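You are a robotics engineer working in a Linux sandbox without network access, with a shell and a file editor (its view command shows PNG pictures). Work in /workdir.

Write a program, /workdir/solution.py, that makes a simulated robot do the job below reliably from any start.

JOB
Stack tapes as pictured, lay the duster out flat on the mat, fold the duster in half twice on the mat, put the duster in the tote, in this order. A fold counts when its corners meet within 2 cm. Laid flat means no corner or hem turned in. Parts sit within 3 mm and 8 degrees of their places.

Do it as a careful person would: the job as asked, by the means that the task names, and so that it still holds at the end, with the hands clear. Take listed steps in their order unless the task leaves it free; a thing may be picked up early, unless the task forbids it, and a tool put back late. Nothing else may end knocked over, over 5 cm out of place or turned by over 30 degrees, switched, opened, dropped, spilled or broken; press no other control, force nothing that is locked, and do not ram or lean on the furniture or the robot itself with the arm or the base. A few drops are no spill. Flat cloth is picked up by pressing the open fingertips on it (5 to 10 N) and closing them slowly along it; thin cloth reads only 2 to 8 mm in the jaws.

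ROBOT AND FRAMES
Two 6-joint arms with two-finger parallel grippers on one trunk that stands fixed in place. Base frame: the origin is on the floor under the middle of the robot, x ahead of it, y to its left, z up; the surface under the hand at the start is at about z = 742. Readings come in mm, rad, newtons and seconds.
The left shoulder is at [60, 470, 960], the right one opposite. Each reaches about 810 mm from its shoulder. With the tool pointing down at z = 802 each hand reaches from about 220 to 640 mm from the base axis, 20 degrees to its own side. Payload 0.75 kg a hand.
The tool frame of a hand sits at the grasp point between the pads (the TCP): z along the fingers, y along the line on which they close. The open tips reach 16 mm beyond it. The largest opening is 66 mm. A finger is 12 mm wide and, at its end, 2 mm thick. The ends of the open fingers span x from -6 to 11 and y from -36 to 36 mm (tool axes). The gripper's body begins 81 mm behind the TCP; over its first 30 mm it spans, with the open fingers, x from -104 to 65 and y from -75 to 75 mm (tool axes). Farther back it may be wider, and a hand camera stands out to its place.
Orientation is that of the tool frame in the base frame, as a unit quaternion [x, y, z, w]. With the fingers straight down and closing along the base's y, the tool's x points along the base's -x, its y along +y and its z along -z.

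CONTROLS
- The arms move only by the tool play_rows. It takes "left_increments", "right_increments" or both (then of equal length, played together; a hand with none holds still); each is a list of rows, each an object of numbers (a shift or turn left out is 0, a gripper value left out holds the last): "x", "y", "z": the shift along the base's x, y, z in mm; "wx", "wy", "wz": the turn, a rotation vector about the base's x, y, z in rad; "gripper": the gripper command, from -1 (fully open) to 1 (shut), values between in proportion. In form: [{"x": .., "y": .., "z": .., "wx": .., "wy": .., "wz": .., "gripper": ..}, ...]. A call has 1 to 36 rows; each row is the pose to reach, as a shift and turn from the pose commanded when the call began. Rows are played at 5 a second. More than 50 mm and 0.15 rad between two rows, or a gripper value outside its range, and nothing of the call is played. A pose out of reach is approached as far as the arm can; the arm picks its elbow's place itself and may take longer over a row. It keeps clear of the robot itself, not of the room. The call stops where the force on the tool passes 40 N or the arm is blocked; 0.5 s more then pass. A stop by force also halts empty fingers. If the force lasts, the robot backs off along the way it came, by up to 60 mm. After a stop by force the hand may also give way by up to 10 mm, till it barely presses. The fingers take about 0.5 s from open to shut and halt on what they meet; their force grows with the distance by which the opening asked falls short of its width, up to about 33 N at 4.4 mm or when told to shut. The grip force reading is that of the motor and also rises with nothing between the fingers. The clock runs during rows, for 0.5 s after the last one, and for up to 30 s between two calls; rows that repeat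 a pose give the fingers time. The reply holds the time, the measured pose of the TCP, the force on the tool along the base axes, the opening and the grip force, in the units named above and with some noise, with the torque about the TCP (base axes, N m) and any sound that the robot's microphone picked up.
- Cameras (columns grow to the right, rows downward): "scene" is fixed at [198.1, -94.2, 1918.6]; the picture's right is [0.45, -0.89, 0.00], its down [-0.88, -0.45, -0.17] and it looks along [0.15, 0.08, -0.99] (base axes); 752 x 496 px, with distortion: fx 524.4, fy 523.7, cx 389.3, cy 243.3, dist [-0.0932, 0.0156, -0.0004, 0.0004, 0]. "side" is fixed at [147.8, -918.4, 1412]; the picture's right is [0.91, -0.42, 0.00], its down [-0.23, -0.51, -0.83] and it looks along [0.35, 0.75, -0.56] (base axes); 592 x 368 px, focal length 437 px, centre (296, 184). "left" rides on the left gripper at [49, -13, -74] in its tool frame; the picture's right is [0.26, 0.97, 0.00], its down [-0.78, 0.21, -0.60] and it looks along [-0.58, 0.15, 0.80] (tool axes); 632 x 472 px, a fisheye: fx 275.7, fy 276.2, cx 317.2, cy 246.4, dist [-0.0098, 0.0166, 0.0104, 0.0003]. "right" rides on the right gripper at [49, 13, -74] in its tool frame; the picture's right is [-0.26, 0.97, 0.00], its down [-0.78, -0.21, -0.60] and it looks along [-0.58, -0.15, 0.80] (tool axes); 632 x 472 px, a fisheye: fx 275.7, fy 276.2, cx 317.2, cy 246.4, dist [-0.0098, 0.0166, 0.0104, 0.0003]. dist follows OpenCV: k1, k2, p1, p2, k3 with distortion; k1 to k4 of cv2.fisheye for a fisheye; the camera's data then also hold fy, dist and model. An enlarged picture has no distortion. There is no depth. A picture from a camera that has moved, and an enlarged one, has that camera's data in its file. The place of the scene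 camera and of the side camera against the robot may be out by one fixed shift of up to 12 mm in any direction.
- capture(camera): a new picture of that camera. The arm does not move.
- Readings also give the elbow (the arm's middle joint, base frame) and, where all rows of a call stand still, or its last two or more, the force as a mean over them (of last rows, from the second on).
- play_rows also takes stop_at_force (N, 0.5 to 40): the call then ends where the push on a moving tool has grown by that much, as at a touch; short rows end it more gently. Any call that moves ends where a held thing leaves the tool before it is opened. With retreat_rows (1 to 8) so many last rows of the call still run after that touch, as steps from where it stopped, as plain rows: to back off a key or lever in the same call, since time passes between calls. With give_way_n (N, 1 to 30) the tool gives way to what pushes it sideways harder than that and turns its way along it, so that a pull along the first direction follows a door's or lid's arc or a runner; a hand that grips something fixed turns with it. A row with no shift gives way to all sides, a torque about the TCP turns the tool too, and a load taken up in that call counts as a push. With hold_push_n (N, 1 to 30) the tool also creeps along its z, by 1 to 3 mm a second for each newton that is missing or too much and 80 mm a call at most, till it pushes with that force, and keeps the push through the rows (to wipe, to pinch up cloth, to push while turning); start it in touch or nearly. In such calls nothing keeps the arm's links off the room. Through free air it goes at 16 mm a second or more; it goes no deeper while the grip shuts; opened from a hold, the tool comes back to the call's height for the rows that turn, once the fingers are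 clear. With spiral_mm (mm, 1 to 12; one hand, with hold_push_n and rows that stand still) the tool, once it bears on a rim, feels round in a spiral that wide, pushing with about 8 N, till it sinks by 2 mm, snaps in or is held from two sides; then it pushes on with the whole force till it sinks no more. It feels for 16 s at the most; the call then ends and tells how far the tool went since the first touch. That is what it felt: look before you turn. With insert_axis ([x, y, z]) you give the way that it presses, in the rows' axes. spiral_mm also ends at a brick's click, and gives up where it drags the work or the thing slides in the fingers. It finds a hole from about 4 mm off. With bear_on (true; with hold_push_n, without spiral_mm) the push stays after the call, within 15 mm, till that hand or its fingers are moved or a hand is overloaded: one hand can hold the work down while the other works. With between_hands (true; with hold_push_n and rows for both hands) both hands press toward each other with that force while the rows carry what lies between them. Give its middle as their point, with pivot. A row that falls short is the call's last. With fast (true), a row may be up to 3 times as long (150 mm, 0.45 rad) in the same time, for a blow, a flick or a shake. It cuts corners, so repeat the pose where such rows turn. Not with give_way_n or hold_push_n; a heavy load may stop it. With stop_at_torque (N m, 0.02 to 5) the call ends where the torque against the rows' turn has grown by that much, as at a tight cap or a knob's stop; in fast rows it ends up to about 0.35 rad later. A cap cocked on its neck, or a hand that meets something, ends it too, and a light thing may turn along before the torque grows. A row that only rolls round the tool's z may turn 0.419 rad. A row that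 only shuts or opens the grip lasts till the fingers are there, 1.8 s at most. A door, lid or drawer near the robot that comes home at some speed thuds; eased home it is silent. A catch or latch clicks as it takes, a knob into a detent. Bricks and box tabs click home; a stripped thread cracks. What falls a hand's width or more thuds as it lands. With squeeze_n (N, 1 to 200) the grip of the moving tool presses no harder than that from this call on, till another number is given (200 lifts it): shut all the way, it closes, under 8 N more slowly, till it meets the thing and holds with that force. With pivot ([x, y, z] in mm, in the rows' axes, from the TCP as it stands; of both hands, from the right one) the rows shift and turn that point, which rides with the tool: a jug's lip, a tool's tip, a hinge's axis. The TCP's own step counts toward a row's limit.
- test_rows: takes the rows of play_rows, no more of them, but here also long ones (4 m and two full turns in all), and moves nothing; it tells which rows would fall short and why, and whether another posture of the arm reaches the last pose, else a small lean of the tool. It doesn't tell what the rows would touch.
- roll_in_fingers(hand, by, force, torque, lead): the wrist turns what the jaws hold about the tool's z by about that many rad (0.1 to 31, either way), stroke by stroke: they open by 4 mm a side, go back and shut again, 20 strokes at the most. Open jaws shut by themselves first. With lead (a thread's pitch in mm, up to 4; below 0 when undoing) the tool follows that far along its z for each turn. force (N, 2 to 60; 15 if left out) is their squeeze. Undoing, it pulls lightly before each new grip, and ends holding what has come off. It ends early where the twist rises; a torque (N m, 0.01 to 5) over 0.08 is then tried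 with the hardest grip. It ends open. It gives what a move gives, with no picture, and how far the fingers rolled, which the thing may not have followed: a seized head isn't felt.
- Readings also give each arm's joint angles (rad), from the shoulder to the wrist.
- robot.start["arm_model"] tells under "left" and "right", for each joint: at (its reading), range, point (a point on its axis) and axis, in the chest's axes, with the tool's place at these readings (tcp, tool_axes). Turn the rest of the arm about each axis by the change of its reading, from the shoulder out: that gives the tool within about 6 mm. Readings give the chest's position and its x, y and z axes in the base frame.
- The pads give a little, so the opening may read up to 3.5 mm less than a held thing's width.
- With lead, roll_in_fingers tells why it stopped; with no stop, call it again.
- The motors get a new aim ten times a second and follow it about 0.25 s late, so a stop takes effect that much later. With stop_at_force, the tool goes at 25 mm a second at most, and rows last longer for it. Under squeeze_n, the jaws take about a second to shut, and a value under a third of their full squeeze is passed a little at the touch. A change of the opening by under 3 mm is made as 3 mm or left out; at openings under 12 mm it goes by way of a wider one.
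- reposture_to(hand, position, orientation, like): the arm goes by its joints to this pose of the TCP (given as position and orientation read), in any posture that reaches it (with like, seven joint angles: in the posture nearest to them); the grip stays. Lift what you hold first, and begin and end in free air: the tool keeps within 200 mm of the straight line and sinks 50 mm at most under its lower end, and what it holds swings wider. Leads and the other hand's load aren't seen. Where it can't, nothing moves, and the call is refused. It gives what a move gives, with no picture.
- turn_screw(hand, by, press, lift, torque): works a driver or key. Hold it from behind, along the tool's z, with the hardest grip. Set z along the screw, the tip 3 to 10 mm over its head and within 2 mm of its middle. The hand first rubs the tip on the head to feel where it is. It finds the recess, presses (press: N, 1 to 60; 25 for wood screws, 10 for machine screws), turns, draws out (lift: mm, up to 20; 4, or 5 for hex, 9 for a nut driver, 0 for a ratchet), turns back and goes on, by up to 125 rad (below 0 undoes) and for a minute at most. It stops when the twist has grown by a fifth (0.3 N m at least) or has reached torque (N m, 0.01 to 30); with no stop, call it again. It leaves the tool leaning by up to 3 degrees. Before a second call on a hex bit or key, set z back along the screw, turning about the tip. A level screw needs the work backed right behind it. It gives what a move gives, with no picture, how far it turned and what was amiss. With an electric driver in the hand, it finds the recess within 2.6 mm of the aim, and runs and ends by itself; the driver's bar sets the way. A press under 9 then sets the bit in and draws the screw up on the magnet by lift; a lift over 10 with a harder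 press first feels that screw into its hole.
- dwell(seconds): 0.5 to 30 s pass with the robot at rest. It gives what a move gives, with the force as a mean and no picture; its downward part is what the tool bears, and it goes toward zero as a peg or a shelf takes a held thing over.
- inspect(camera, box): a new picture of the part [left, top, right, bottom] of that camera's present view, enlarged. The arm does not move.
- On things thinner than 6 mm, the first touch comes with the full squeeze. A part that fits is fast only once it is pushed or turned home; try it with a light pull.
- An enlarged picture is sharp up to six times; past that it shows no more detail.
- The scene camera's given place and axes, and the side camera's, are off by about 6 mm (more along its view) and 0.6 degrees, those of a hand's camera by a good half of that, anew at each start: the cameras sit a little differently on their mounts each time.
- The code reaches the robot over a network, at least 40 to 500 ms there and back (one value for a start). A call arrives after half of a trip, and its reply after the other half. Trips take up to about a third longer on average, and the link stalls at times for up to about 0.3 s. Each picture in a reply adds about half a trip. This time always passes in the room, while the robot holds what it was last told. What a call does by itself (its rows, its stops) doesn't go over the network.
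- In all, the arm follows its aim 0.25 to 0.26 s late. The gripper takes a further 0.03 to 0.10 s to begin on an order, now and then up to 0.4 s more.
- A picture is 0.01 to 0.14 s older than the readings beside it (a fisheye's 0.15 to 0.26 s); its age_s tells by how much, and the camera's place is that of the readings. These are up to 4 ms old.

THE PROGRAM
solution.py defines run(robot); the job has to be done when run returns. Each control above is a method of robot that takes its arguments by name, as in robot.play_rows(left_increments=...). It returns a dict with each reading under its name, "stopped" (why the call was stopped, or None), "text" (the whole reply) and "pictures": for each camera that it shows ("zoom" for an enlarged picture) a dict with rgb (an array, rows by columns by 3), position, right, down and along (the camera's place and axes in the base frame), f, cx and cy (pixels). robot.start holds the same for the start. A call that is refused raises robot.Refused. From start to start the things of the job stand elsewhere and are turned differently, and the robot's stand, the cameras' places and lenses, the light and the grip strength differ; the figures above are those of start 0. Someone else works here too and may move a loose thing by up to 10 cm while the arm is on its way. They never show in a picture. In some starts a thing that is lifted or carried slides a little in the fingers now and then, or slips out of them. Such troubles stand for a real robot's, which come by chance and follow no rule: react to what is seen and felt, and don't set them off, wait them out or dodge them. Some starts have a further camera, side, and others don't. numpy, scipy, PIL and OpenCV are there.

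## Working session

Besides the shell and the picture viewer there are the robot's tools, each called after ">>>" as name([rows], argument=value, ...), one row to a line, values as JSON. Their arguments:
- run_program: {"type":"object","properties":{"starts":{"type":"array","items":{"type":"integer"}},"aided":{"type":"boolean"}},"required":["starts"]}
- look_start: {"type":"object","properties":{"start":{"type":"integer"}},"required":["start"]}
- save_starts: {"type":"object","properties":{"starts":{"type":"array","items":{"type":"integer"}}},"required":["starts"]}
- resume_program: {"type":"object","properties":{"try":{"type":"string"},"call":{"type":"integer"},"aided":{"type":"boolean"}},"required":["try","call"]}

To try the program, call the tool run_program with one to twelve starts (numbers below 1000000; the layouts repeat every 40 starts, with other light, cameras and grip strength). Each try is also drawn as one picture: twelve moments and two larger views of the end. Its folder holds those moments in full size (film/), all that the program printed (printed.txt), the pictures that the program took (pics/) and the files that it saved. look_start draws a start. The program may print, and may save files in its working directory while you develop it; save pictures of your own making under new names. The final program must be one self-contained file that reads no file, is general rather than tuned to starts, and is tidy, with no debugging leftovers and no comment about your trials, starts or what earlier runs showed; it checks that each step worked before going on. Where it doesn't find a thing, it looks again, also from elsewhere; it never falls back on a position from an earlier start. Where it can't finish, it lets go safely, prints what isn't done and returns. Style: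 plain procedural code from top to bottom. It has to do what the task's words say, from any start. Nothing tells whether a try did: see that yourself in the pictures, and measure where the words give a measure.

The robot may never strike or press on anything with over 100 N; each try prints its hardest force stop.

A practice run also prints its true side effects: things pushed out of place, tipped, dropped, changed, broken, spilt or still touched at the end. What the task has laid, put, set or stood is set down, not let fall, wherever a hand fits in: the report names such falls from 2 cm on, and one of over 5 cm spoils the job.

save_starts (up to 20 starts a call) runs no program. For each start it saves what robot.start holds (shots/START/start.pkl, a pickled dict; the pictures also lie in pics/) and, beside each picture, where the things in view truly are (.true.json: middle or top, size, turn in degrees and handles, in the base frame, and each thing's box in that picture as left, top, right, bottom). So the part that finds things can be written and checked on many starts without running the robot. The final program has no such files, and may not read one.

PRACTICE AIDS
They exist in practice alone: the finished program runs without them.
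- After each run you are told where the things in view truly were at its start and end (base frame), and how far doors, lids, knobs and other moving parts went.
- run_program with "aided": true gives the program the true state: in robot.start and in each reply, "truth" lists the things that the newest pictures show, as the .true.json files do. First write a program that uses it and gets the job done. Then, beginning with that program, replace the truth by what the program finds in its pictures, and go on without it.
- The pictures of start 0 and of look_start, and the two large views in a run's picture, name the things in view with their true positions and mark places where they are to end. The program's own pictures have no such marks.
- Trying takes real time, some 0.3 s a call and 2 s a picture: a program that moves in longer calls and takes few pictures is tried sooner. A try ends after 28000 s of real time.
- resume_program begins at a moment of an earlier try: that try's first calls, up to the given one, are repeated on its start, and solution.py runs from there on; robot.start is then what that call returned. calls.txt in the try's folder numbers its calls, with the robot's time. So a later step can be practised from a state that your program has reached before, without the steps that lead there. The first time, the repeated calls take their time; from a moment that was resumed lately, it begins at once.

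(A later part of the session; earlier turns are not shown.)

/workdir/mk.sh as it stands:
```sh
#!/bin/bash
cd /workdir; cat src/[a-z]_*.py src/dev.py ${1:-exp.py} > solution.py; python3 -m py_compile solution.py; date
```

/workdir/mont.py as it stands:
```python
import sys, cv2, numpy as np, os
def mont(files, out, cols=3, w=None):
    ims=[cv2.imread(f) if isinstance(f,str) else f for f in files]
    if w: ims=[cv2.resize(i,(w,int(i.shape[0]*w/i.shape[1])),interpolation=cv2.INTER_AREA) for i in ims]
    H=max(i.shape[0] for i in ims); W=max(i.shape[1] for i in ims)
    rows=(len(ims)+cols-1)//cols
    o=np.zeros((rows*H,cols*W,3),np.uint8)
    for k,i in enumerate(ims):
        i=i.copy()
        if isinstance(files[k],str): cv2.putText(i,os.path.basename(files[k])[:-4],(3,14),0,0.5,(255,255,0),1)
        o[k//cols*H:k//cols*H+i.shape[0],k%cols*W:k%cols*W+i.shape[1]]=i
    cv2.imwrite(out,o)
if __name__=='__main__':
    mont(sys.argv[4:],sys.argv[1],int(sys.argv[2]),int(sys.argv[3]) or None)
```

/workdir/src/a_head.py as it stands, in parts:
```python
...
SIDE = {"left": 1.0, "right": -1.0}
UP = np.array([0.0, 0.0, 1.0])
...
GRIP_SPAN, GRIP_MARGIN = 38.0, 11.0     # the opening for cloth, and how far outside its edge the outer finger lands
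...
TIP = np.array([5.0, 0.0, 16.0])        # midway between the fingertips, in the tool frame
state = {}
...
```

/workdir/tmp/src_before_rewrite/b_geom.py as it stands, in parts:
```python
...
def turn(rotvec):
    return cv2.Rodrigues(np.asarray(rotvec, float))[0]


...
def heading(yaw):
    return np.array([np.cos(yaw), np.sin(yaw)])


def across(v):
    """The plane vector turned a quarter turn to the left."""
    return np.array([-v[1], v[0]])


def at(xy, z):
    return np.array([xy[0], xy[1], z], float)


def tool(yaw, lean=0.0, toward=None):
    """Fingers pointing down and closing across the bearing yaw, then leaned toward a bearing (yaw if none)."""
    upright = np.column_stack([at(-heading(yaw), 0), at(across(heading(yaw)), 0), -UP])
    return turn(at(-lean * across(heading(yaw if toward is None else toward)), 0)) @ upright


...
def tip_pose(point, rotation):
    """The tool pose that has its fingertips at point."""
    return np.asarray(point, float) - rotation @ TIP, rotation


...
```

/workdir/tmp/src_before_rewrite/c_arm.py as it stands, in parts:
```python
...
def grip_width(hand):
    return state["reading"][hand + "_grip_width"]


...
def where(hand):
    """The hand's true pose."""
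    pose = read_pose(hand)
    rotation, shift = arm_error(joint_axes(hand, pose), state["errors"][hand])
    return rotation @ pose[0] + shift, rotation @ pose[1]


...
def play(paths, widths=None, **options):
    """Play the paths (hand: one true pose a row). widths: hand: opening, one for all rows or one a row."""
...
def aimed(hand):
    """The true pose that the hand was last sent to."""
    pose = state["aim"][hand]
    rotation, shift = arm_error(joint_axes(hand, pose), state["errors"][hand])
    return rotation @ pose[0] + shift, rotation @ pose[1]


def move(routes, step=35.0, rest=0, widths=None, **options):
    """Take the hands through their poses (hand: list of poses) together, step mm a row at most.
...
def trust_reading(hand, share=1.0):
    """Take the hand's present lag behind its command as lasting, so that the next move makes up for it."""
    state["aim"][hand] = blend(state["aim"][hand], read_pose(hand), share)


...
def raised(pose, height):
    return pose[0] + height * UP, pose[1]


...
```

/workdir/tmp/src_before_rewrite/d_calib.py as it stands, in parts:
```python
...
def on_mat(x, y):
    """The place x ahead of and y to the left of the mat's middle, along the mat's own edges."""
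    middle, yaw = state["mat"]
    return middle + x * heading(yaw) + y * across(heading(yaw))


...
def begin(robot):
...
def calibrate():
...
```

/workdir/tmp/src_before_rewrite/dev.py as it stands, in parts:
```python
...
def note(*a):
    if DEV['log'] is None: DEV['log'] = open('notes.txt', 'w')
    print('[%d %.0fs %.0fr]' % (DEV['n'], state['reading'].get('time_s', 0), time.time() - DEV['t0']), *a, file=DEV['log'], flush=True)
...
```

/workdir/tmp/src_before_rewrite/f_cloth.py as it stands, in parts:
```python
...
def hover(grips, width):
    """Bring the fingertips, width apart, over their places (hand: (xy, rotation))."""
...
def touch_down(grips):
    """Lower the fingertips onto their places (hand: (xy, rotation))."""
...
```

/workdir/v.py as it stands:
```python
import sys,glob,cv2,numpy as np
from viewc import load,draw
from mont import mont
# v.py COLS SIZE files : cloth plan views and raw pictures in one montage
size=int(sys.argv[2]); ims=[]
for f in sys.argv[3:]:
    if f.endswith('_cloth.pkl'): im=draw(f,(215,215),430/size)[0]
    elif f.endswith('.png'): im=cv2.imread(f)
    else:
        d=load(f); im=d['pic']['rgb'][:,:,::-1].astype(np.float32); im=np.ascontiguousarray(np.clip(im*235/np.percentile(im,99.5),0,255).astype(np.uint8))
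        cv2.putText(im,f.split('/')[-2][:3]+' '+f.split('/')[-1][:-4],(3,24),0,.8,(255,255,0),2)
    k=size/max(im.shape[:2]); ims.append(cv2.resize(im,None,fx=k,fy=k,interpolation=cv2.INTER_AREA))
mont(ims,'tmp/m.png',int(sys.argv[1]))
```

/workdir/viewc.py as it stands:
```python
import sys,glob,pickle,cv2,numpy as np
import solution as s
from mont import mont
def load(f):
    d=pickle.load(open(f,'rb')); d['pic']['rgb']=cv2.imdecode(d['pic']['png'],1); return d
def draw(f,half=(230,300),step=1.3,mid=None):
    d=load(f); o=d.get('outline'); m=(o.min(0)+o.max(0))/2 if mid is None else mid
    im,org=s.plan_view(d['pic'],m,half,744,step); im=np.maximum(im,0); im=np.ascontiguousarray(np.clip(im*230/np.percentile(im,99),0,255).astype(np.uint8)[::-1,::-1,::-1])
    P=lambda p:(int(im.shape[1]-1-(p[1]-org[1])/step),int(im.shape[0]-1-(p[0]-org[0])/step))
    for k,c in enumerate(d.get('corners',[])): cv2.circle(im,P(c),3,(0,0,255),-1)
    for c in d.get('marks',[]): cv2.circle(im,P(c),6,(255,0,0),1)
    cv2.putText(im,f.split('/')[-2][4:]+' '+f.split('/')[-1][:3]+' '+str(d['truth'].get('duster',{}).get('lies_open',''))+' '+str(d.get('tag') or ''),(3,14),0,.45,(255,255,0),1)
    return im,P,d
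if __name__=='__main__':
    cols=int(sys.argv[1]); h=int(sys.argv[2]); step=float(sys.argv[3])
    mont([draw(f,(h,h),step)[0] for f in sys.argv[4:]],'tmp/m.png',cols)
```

```bash
cd /workdir && cat > exp.py <<'EOF'
def fingers(hand, way):
    place, rot = where(hand); s = np.sign(rot[:2, 1] @ way); t = place + rot @ TIP
    return t - s * grip_width(hand) / 2 * rot[:, 1], t + s * grip_width(hand) / 2 * rot[:, 1]
def sweep_pose(outer, rotation, way, share, extra=6, roll=0.15):
    opening = GRIP_SPAN + share * (12 - GRIP_SPAN); sense = np.sign(rotation[:2, 1] @ way)
    rolled = turn(at(-roll * share * across(way), 0)) @ rotation
    travel = GRIP_SPAN - opening + extra * min(1, 3 * share)
    return tip_pose(outer + at(travel * way, 0) + sense * opening / 2 * rolled[:, 1], rolled), opening
def trial(hand, xy, yaw, lean, kind):
    way = heading(yaw); rot = tool(yaw - SIDE[hand] * np.pi / 2, lean)
    hover({hand: (xy, rot)}); touch_down({hand: (xy, rot)})
    o0, i0 = fingers(hand, way); place, rotation = aimed(hand); sense = np.sign(rotation[:2, 1] @ way)
    outer = place + rotation @ TIP - sense * GRIP_SPAN / 2 * rotation[:, 1]
    def rep(tag):
        o, i = fingers(hand, way); r = state['reading']
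        return '%s o %.1f z %.1f i %.1f z %.1f F %s' % (tag, (o - o0)[:2] @ way, o[2] - o0[2], (i - i0)[:2] @ way, i[2] - i0[2], np.round(r.get(hand + '_mean force', r[hand + '_wrist_force'])).astype(int))
    out = [rep('')]
    if kind == 'A':
        ps = [sweep_pose(outer, rotation, way, k / 6) for k in range(1, 7)]
        play({hand: [p[0] for p in ps]}, {hand: [p[1] for p in ps]}); out.append(rep(''))
    if kind[0] == 'C':
        up = float(kind[1:])
        for ks in ((1, 2), (3, 4), (5, 6)):
            ps = [sweep_pose(outer + up * UP * min(1, k / 2), rotation, way, k / 6) for k in ks]
            ok = play({hand: [p[0] for p in ps]}, {hand: [p[1] for p in ps]}); out.append(rep(''))
            if not ok: break
    if kind[0] == 'H':
        ps = [sweep_pose(outer, rotation, way, (k // 2 + 1) / 6) for k in range(12)]
        play({hand: [p[0] for p in ps]}, {hand: [p[1] for p in ps]}, hold_push_n=float(kind[1:]), insert_axis=[0, 0, -1]); out.append(rep(''))
    if kind[0] == 'S':
        for k in range(1, 7):
            o = fingers(hand, way)[0]
            pose, w = sweep_pose(at(outer, o[2]), rotation, way, k / 6, 0)
            ok = play({hand: [pose] * 3}, {hand: w}, hold_push_n=float(kind[1:]), insert_axis=[0, 0, -1]); out.append(rep(''))
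            if not ok: break
    note('TRIAL', hand, xy, kind, '\n     ' + '\n     '.join(out))
    move({hand: [raised(aimed(hand), 60)]}); trust_reading(hand)
@guarded
def run(robot):
    begin(robot); calibrate()
    for kind in ('A', 'C4', 'H3', 'S3', 'S6'):
        trial('left', np.array([315., min(190, on_mat(0, 150)[1])]), 0.0, 0.48, kind)
EOF
./mk.sh
```

```text
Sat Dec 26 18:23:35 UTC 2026
```

>>> run_program(starts=[6,7,1])

```text
start 6: the program ran to its end; ended at 155 s after 99 calls; force stops 0; side effects: none; picture: runs/045_start6/film.png
truly, at the start (base frame, mm): black tape roll middle [409.0, 356.0, 749.0], turned 82.0 degrees; red tape roll middle [339.0, 245.0, 751.0], turned 151.0 degrees; green tape roll middle [347.0, 522.0, 749.0], turned -6.0 degrees; yellow tape roll middle [300.0, 395.0, 749.0], turned 81.0 degrees; duster middle [617.0, 348.0, 757.0], its own corners [[662.0, 391.0, 741.0], [704.0, 312.0, 755.0], [519.0, 322.0, 741.0], [591.0, 463.0, 741.0]], 26% lying open; mat top [468.0, 32.0, 742.0], turned -90.0 degrees; tote top [513.0, -303.0, 744.0], turned -90.0 degrees; tote middle [468.0, -303.0, 782.0], turned -90.0 degrees
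truly, at the end (base frame, mm): black tape roll middle [409.0, 356.0, 749.0], turned 82.0 degrees; red tape roll middle [339.0, 245.0, 751.0], turned 151.0 degrees; green tape roll middle [347.0, 522.0, 749.0], turned -6.0 degrees; yellow tape roll middle [300.0, 395.0, 749.0], turned 81.0 degrees; duster middle [617.0, 348.0, 757.0], its own corners [[662.0, 391.0, 741.0], [704.0, 312.0, 755.0], [519.0, 322.0, 741.0], [591.0, 463.0, 741.0]], 26% lying open; mat top [468.0, 32.0, 742.0], turned -90.0 degrees; tote top [513.0, -303.0, 744.0], turned -90.0 degrees; wire hank middle [345.0, -781.0, 753.0], turned 90.0 degrees; wire hank middle [331.0, -868.0, 753.0], turned 90.0 degrees; tote middle [468.0, -303.0, 782.0], turned -90.0 degrees; wire hank middle [438.0, -923.0, 753.0], turned 90.0 degrees

start 7: the program ran to its end; ended at 144 s after 96 calls; force stops 0; side effects: none; picture: runs/045_start7/film.png
truly, at the start (base frame, mm): black tape roll middle [424.0, 220.0, 749.0], turned -175.0 degrees; red tape roll middle [304.0, 242.0, 749.0], turned -93.0 degrees; green tape roll middle [349.0, 482.0, 749.0], turned -36.0 degrees; yellow tape roll middle [389.0, 306.0, 749.0], turned 105.0 degrees; duster middle [586.0, 324.0, 757.0], its own corners [[641.0, 347.0, 741.0], [661.0, 268.0, 751.0], [502.0, 335.0, 741.0], [563.0, 446.0, 741.0]], 27% lying open; mat top [468.0, -18.0, 742.0], turned -90.0 degrees; tote top [513.0, -353.0, 744.0], turned -90.0 degrees; tote middle [468.0, -353.0, 782.0], turned -90.0 degrees
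truly, at the end (base frame, mm): black tape roll middle [424.0, 220.0, 749.0], turned -175.0 degrees; red tape roll middle [304.0, 242.0, 749.0], turned -93.0 degrees; green tape roll middle [349.0, 482.0, 749.0], turned -36.0 degrees; yellow tape roll middle [389.0, 306.0, 749.0], turned 105.0 degrees; duster middle [586.0, 324.0, 757.0], its own corners [[641.0, 347.0, 741.0], [661.0, 268.0, 751.0], [502.0, 335.0, 741.0], [563.0, 446.0, 741.0]], 27% lying open; mat top [468.0, -18.0, 742.0], turned -90.0 degrees; tote top [513.0, -353.0, 744.0], turned -90.0 degrees; wire hank middle [345.0, -831.0, 753.0], turned 90.0 degrees; tote middle [468.0, -353.0, 782.0], turned -90.0 degrees; wire hank middle [433.0, -874.0, 753.0], turned 90.0 degrees; wire hank middle [331.0, -918.0, 753.0], turned 90.0 degrees

start 1: the program ran to its end; ended at 144 s after 96 calls; force stops 0; side effects: none; picture: runs/045_start1/film.png
truly, at the start (base frame, mm): black tape roll middle [525.0, 412.0, 749.0], turned 58.0 degrees; red tape roll middle [343.0, 210.0, 749.0], turned 155.0 degrees; green tape roll middle [319.0, 369.0, 749.0], turned -18.0 degrees; yellow tape roll middle [419.0, 346.0, 749.0], turned -157.0 degrees; duster middle [616.0, 268.0, 756.0], its own corners [[679.0, 279.0, 741.0], [691.0, 197.0, 753.0], [553.0, 296.0, 741.0], [586.0, 368.0, 741.0]], 26% lying open; mat top [468.0, -68.0, 742.0], turned -90.0 degrees; tote top [513.0, -403.0, 744.0], turned -90.0 degrees; tote middle [468.0, -403.0, 782.0], turned -90.0 degrees
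truly, at the end (base frame, mm): black tape roll middle [525.0, 412.0, 749.0], turned 58.0 degrees; red tape roll middle [343.0, 210.0, 749.0], turned 155.0 degrees; green tape roll middle [319.0, 369.0, 749.0], turned -18.0 degrees; yellow tape roll middle [419.0, 346.0, 749.0], turned -157.0 degrees; duster middle [616.0, 268.0, 756.0], its own corners [[679.0, 279.0, 741.0], [691.0, 197.0, 753.0], [553.0, 296.0, 741.0], [586.0, 368.0, 741.0]], 26% lying open; mat top [468.0, -68.0, 742.0], turned -90.0 degrees; tote top [513.0, -403.0, 744.0], turned -90.0 degrees; tote middle [468.0, -403.0, 782.0], turned -90.0 degrees; wire hank middle [345.0, -881.0, 753.0], turned 90.0 degrees; wire hank middle [433.0, -924.0, 753.0], turned 90.0 degrees
```

```bash
cd /workdir && for s in 6 7 1; do grep -v -e ' bed ' -e 'near \[' runs/045_start$s/notes.txt | cut -c1-150; done
```

```text
[41 73s 44r] TRIAL left [315. 190.] A 
      o 0.0 z 0.0 i 0.0 z 0.0 F [-3  2  4]
      o 30.6 z -0.5 i 5.6 z 1.8 F [-2  4  7]
[54 90s 52r] TRIAL left [315. 190.] C4 
      o 0.0 z 0.0 i 0.0 z 0.0 F [-4  7 15]
      o 3.1 z -0.0 i -3.5 z 0.9 F [-8  8 15]
      o 20.0 z 0.2 i 4.0 z 2.2 F [-3  6 11]
      o 33.7 z 0.6 i 8.6 z 2.6 F [2 0 1]
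[66 109s 61r] TRIAL left [315. 190.] H3 
      o 0.0 z 0.0 i 0.0 z 0.0 F [-2  3  7]
      o 34.1 z 0.4 i 7.8 z 2.5 F [1 0 0]
[81 130s 70r] TRIAL left [315. 190.] S3 
      o 0.0 z 0.0 i 0.0 z 0.0 F [-1  3  8]
      o 4.4 z -0.6 i 1.1 z 0.2 F [-1  4  9]
      o 4.3 z -0.4 i -3.5 z 0.9 F [-3  4  7]
      o 11.9 z -0.4 i -0.1 z 1.9 F [-4  4  7]
      o 23.5 z 0.3 i 6.3 z 3.1 F [ 1 -1  1]
      o 24.9 z -0.2 i 3.8 z 2.3 F [0 2 8]
      o 24.9 z -0.3 i -1.6 z 1.8 F [ 3 -2  3]
[98 154s 81r] TRIAL left [315. 190.] S6 
      o 0.0 z 0.0 i 0.0 z 0.0 F [-3  1  6]
      o 1.5 z -0.2 i -1.8 z 0.2 F [-4  6 13]
      o 2.2 z 0.0 i -5.3 z 1.3 F [-7  8 14]
      o 19.4 z 0.2 i 6.1 z 2.7 F [-3  3  4]
      o 21.1 z 0.1 i 4.5 z 2.3 F [-4  7 12]
      o 21.2 z 0.1 i -0.2 z 2.2 F [-1  5  8]
      o 27.0 z -0.1 i 1.0 z 2.0 F [-2  4 10]
[38 65s 41r] TRIAL left [315.  131.9] A 
      o 0.0 z 0.0 i 0.0 z 0.0 F [-2  4  8]
      o 26.7 z -0.6 i 3.3 z 1.9 F [-2  2  7]
[51 82s 48r] TRIAL left [315.  131.9] C4 
      o 0.0 z 0.0 i 0.0 z 0.0 F [-3  7 14]
      o 3.0 z 0.0 i -5.1 z 0.9 F [-7  8 12]
      o 20.7 z 0.6 i 2.2 z 2.7 F [-1  1  2]
      o 34.3 z 1.2 i 6.6 z 3.0 F [ 2 -1 -1]
[62 99s 57r] TRIAL left [315.  131.9] H3 
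      o 0.0 z 0.0 i 0.0 z 0.0 F [-5  8 14]
      o 0.4 z 1.8 i -22.1 z 2.1 F [-8  4 -4]
[79 121s 67r] TRIAL left [315.  131.9] S3 
      o 0.0 z 0.0 i 0.0 z 0.0 F [-5  5  7]
      o 6.1 z -0.6 i 2.3 z 0.1 F [-1  2  4]
      o 6.0 z -0.7 i -2.2 z 0.9 F [-2  4  9]
      o 6.9 z -0.7 i -4.7 z 1.3 F [-5  6 11]
      o 18.0 z -0.3 i 1.4 z 2.3 F [-2  0  3]
      o 27.4 z 0.8 i 5.7 z 3.5 F [ 1 -1  1]
      o 30.0 z -0.4 i 4.5 z 2.1 F [0 2 9]
[95 143s 77r] TRIAL left [315.  131.9] S6 
      o 0.0 z 0.0 i 0.0 z 0.0 F [-2  4 12]
      o 1.3 z -0.1 i -0.9 z 0.5 F [-1  3 10]
      o 1.6 z 0.0 i -4.6 z 1.3 F [-6  8 15]
      o 15.9 z 0.9 i 4.4 z 3.3 F [-4  2  5]
      o 20.6 z 0.3 i 4.8 z 2.8 F [-2  5  7]
      o 20.6 z 0.3 i -0.2 z 2.4 F [ 1 -1  3]
      o 20.5 z 0.4 i -3.6 z 2.5 F [-5  6 13]
[40 68s 42r] TRIAL left [315.   87.2] A 
      o 0.0 z 0.0 i 0.0 z 0.0 F [-3  5 13]
      o 25.0 z 0.1 i 1.1 z 2.3 F [-5  4 14]
[53 85s 50r] TRIAL left [315.   87.2] C4 
      o 0.0 z 0.0 i 0.0 z 0.0 F [-1  4 12]
      o 7.0 z 0.1 i -1.2 z 1.3 F [-2  1  6]
      o 20.9 z 0.4 i 4.0 z 2.4 F [0 0 7]
      o 28.0 z 0.3 i 2.6 z 2.1 F [-2  2  9]
[64 102s 58r] TRIAL left [315.   87.2] H3 
      o 0.0 z 0.0 i 0.0 z 0.0 F [ 0  3 11]
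      o 31.4 z 0.4 i 5.2 z 2.3 F [0 0 5]
[80 123s 69r] TRIAL left [315.   87.2] S3 
      o 0.0 z 0.0 i 0.0 z 0.0 F [-1  5 12]
      o 0.7 z 0.3 i -4.0 z 0.8 F [0 2 7]
      o 11.4 z 0.6 i 1.5 z 2.4 F [ 1 -1  3]
      o 15.1 z 0.6 i 1.8 z 2.5 F [-1  2  6]
      o 16.7 z 0.3 i -1.7 z 2.2 F [-1  2  9]
      o 21.8 z 0.6 i -0.5 z 2.8 F [0 0 5]
      o 25.9 z 0.6 i -1.1 z 2.3 F [-2  4 11]
[95 143s 78r] TRIAL left [315.   87.2] S6 
      o 0.0 z 0.0 i 0.0 z 0.0 F [-2  4 12]
      o 2.7 z -0.4 i 0.7 z 0.2 F [-2  4 11]
      o 7.9 z -0.1 i 0.8 z 1.7 F [-1  2  7]
      o 13.9 z -0.1 i 2.8 z 2.0 F [-2  4 11]
      o 14.3 z -0.1 i -1.8 z 1.9 F [ 1 -2  7]
      o 15.3 z -0.4 i -3.9 z 1.9 F [-5  5 15]
      o 21.2 z -0.1 i -3.1 z 1.9 F [-5  3  9]
```

```bash
cd /workdir && python3 v.py 3 620 runs/044_start8/{296,323}_cloth.pkl runs/044_start7/{237,332}_cloth.pkl runs/044_start12/{291,319}_cloth.pkl; grep -e 'flat?' -e ACTION -e 'take' -e taut runs/044_start12/notes.txt | sed -n '14,30p' | cut -c1-200;  grep -e 'cloth open' runs/044_start{8,12,7}/notes.txt | grep -e ' 0\.9' | cut -c1-200
```

```text
[252 505s 420r] taut 348 away False swing -0.16
[260 522s 446r] flat? open 0.579 sides [309.2 429.2 304.  317. ] gaps [189.4 112.4   7.8   0.4] stray 148.2 at [[-359.0, -38.0], [-184.0, -293.0], [76.0, 49.0], [-175.0, 220.0]]
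[260 522s 446r] ACTION hem
[260 522s 446r] take {'left': ([-170.0, 209.0], -109, 0.0), 'right': ([58.0, 45.0], 156, 0.36)} 
[282 572s 511r] taut 277 away True swing -0.97
[291 595s 537r] flat? open 0.988 sides [314.5 312.1 315.9 315.6] gaps [14.4  3.7  6.5  1.3] stray 9.7 at [[-157.0, -155.0], [157.0, -151.0], [165.0, 161.0], [-151.0, 161.0]]
[291 595s 537r] ACTION hem
[291 595s 537r] take {'left': ([154.0, 154.0], -139, 0.56), 'right': ([152.0, -137.0], 161, 0.32)} 
[310 639s 589r] taut 287 away True swing 0.03
[319 661s 613r] flat? open 0.995 sides [313.8 314.  316.4 320.6] gaps [ 1.3 12.1  8.9 13.9] stray 9.1 at [[-157.0, 147.0], [-149.0, -166.0], [165.0, -156.0], [164.0, 160.0]]
[319 661s 613r] ACTION hang
[319 661s 613r] take {'left': ([-149.0, 145.0], -47, 0.0)} 
[337 708s 663r] flat? open 0.426 sides [136.  225.2 248.3 509.6] gaps [36.4 12.2  0.3 73.4] stray 26.0 at [[-105.0, -34.0], [-1.0, 54.0], [48.0, 274.0], [-97.0, 476.0]]
[337 708s 663r] ACTION slant
[337 708s 663r] take {'left': ([-50.0, 404.0], -105, 0.0), 'right': ([-36.0, 33.0], 133, 0.0)} 
[351 745s 709r] taut 330 away False swing -0.03
[359 763s 736r] flat? open 0.351 sides [245.9 217.2 138.4 398.8] gaps [  2.9   7.4 106.1   4.9] stray 71.8 at [[-178.0, -177.0], [-9.0, 2.0], [-15.0, 219.0], [-153.0, 221.0]]
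runs/044_start8/notes.txt:[296 650s 695r] cloth open 0.92 0.92 [[173, -141, 746], [-110, -146, 764], [-140, 142, 759], [163, 157, 743]]
runs/044_start8/notes.txt:[323 718s 776r] cloth open 0.94 0.93 [[171, -138, 756], [-114, -143, 764], [-135, 150, 759], [164, 152, 752]]
runs/044_start12/notes.txt:[291 595s 537r] cloth open 0.99 0.98 [[158, -147, 743], [-143, -145, 755], [-149, 164, 743], [158, 162, 743]]
runs/044_start12/notes.txt:[319 661s 613r] cloth open 0.99 0.99 [[154, -150, 743], [-137, -158, 755], [-155, 150, 743], [153, 148, 743]]
runs/044_start7/notes.txt:[237 397s 388r] cloth open 0.95 0.94 [[150, -150, 743], [156, 155, 743], [-152, 147, 745], [-131, -164, 743]]
runs/044_start7/notes.txt:[332 602s 658r] cloth open 0.92 0.92 [[158, -138, 744], [155, 153, 743], [-142, 167, 753], [-132, -143, 743]]
runs/044_start7/notes.txt:[352 636s 696r] cloth open 0.90 0.9 [[157, -136, 743], [147, 159, 743], [-137, 167, 767], [-137, -137, 743]]
```

View /workdir/tmp/m.png

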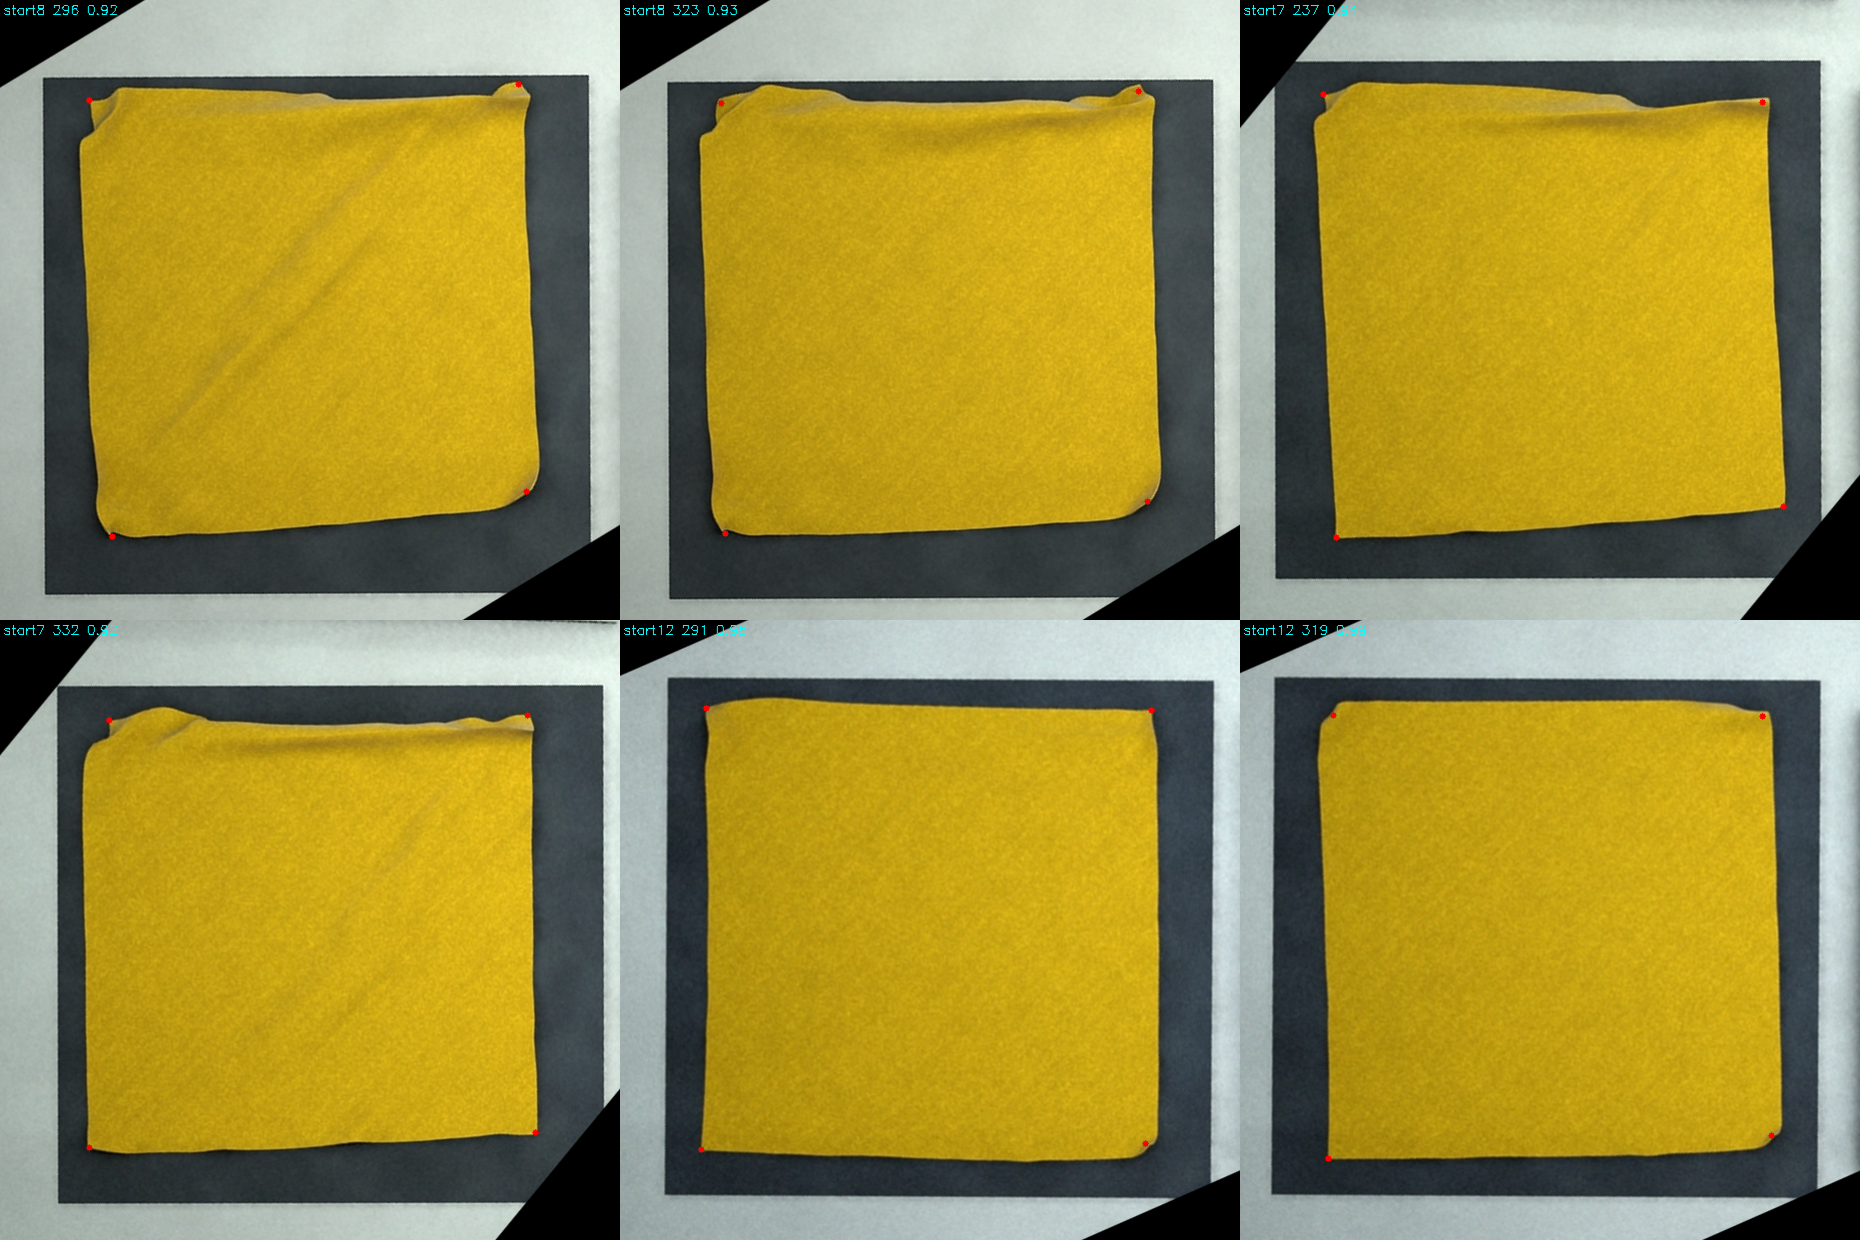

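```bash
cd /workdir && python3 -c "
from viewc import load
for f in ['runs/044_start6/269_cloth.pkl','runs/044_start6/236_cloth.pkl','runs/044_start6/308_cloth.pkl']:
    print(load(f)['truth']['duster'])
"; grep -h -e F2 -e spread runs/030_start0/notes.txt runs/043_start0/notes.txt | cut -c1-150; ls runs/044_start6/*.pkl | tr '\n' ' '; python3 v.py 3 600 runs/044_start6/{261_p_lowleft,262_p_lowright,269_cloth,284_p_left,285_p_right,290_p_heldleft}.pkl
```

```text
{'name': 'duster', 'centre': [448.0, 102.0, 745.0], 'corners': [[285.0, 34.0, 745.0], [604.0, 18.0, 755.0], [607.0, 171.0, 755.0], [299.0, 190.0, 743.0]], 'top_z': 758.0, 'own_corners': [[299.0, 190.0, 743.0], [295.0, 181.0, 755.0], [607.0, 171.0, 755.0], [598.0, 161.0, 751.0]], 'lies_open': 0.5}
{'name': 'duster', 'centre': [469.0, 42.0, 743.0], 'corners': [[318.0, 203.0, 743.0], [311.0, -106.0, 746.0], [624.0, -121.0, 752.0], [621.0, 184.0, 743.0]], 'top_z': 752.0, 'own_corners': [[624.0, -121.0, 752.0], [311.0, -106.0, 746.0], [318.0, 203.0, 743.0], [621.0, 184.0, 743.0]], 'lies_open': 0.99}
{'name': 'duster', 'centre': [429.0, 92.0, 751.0], 'corners': [[360.0, 165.0, 773.0], [374.0, 17.0, 759.0], [502.0, 21.0, 751.0], [485.0, 191.0, 743.0]], 'top_z': 781.0, 'own_corners': [[370.0, 79.0, 763.0], [493.0, 173.0, 760.0], [485.0, 191.0, 743.0], [500.0, 153.0, 751.0]], 'lies_open': 0.26}
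[316 510s 3r] start [[22, 110, 752], [30, 99, 745], [19, 98, 762], [43, 90, 744]] spread 31
[333 532s 33r] up [[23, 108, 753], [30, 98, 745], [20, 97, 762], [43, 87, 744]] spread 31
[335 536s 40r] rim [[111, -176, 748], [114, -180, 746], [109, -180, 760], [129, -199, 750]] spread 29
[339 541s 50r] low [[112, -251, 755], [112, -250, 750], [114, -265, 764], [131, -272, 746]] spread 30
[344 547s 58r] end [[112, -250, 755], [112, -250, 750], [115, -264, 764], [131, -271, 746]] spread 30
runs/044_start6/053_peg.pkl runs/044_start6/087_peg.pkl runs/044_start6/121_peg.pkl runs/044_start6/156_peg.pkl runs/044_start6/166_tapes.pkl runs/044_start6/168_cloth.pkl runs/044_start6/168_state.pkl runs/044_start6/188_cloth.pkl runs/044_start6/188_state.pkl runs/044_start6/209_cloth.pkl runs/044_start6/209_state.pkl runs/044_start6/236_cloth.pkl runs/044_start6/236_state.pkl runs/044_start6/238_p_left.pkl runs/044_start6/239_p_right.pkl runs/044_start6/247_bed.pkl runs/044_start6/248_p_left.pkl runs/044_start6/249_p_right.pkl runs/044_start6/252_held.pkl runs/044_start6/256_p_left.pkl runs/044_start6/257_mid.pkl runs/044_start6/257_p_right.pkl runs/044_start6/262_p_lowleft.pkl runs/044_start6/263_low.pkl runs/044_start6/263_p_lowright.pkl runs/044_start6/269_cloth.pkl runs/044_start6/269_state.pkl runs/044_start6/272_p_left.pkl runs/044_start6/273_p_right.pkl runs/044_start6/283_bed.pkl runs/044_start6/284_p_left.pkl runs/044_start6/285_p_right.pkl runs/044_start6/288_held.pkl runs/044_start6/290_p_heldleft.pkl runs/044_start6/291_p_heldright.pkl runs/044_start6/295_p_left.pkl runs/044_start6/296_mid.pkl runs/044_start6/296_p_right.pkl runs/044_start6/301_p_lowleft.pkl runs/044_start6/302_low.pkl runs/044_start6/302_p_lowright.pkl runs/044_start6/308_cloth.pkl runs/044_start6/308_state.pkl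 runs/044_start6/324_held.pkl runs/044_start6/334_p_end.pkl Traceback (most recent call last):
  File "/workdir/v.py", line 10, in <module>
    d=load(f); im=d['pic']['rgb'][:,:,::-1].astype(np.float32); im=np.ascontiguousarray(np.clip(im*235/np.percentile(im,99.5),0,255).astype(np.uint8))
  File "/workdir/viewc.py", line 5, in load
    d=pickle.load(open(f,'rb')); d['pic']['rgb']=cv2.imdecode(d['pic']['png'],1); return d
                  ~~~~^^^^^^^^
FileNotFoundError: [Errno 2] No such file or directory: 'runs/044_start6/261_p_lowleft.pkl'
```

View /workdir/tmp/m.png

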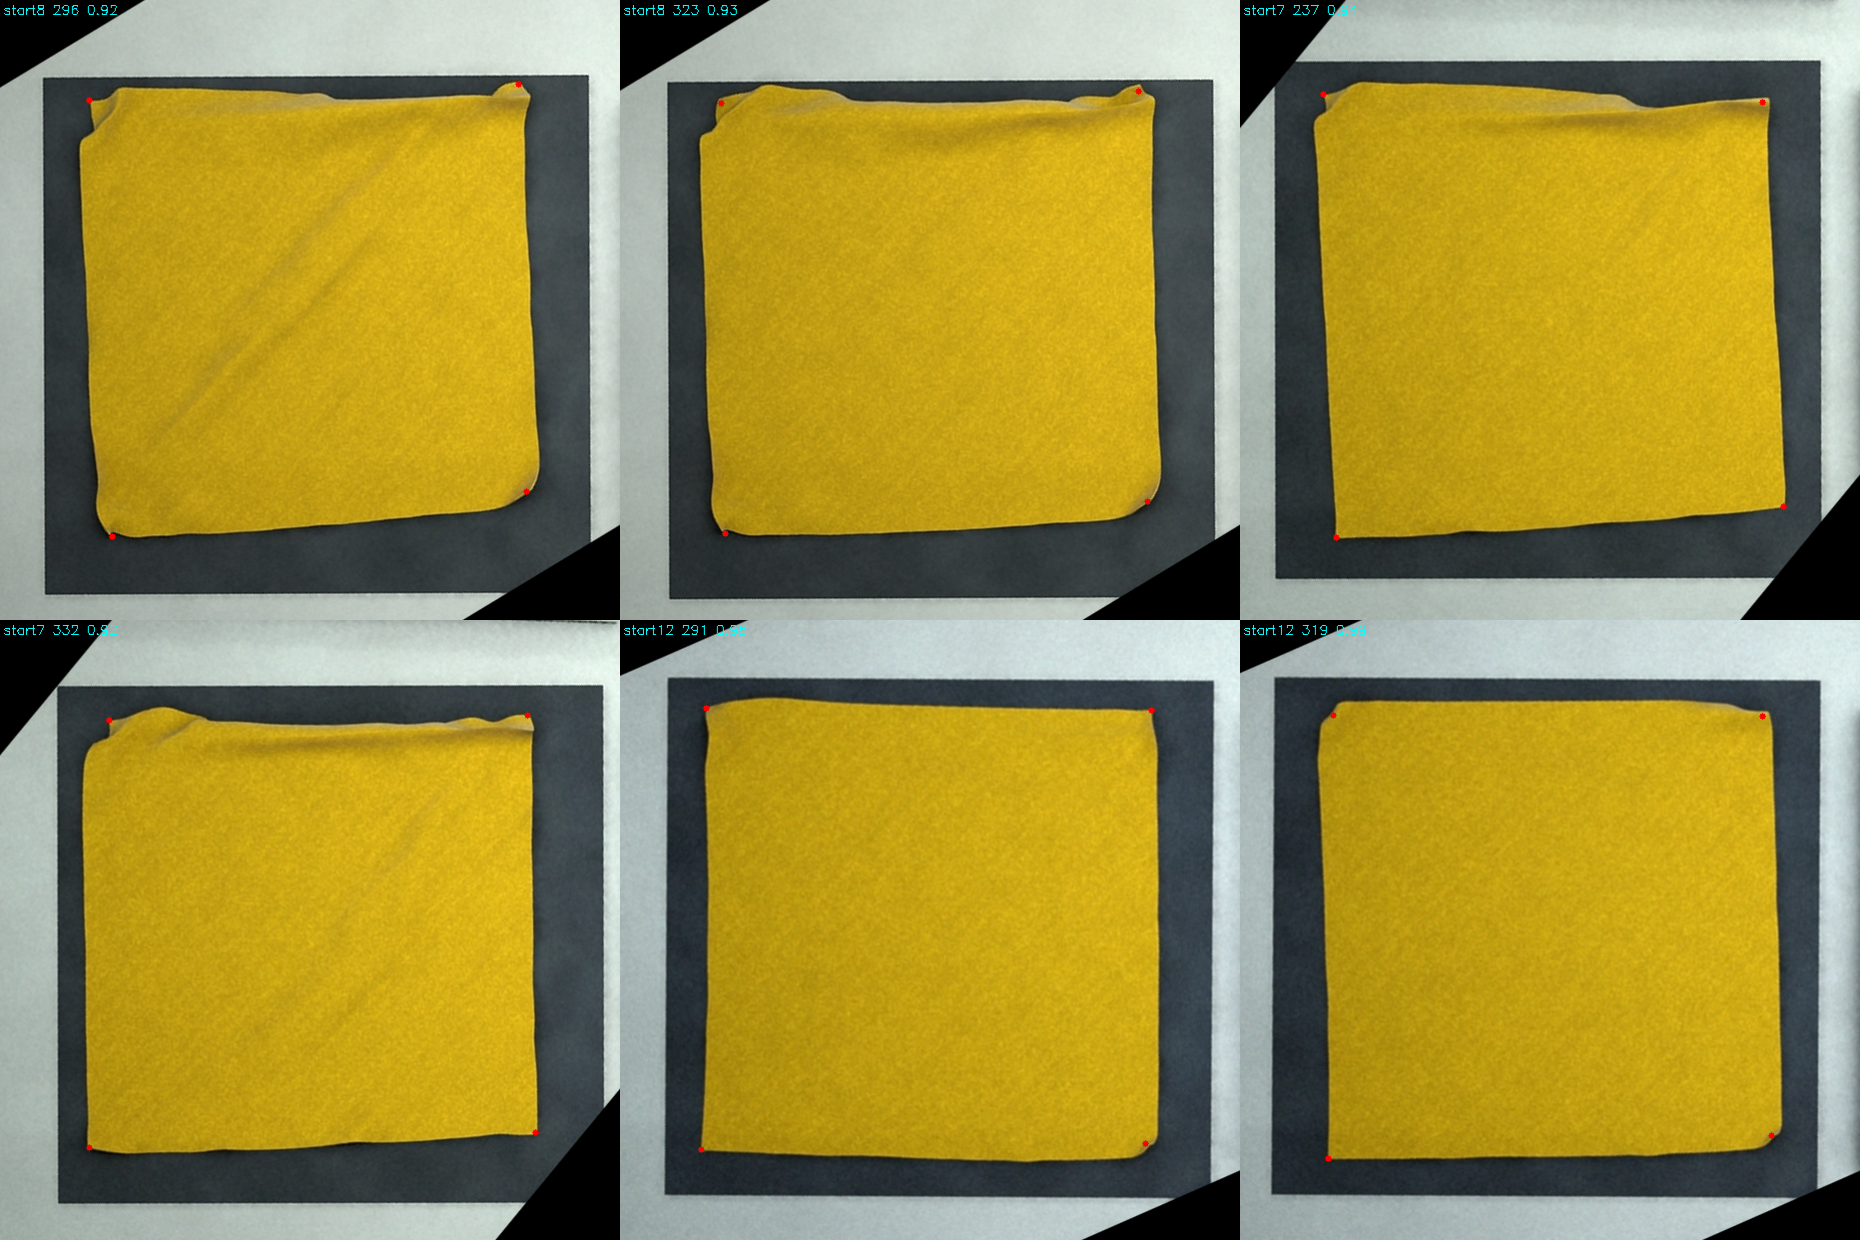

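```bash
cd /workdir && python3 v.py 4 470 runs/044_start6/{262_p_lowleft,263_p_lowright,269_cloth,284_p_left,285_p_right,290_p_heldleft,291_p_heldright,295_p_left}.pkl
```

```text
(no output)
```

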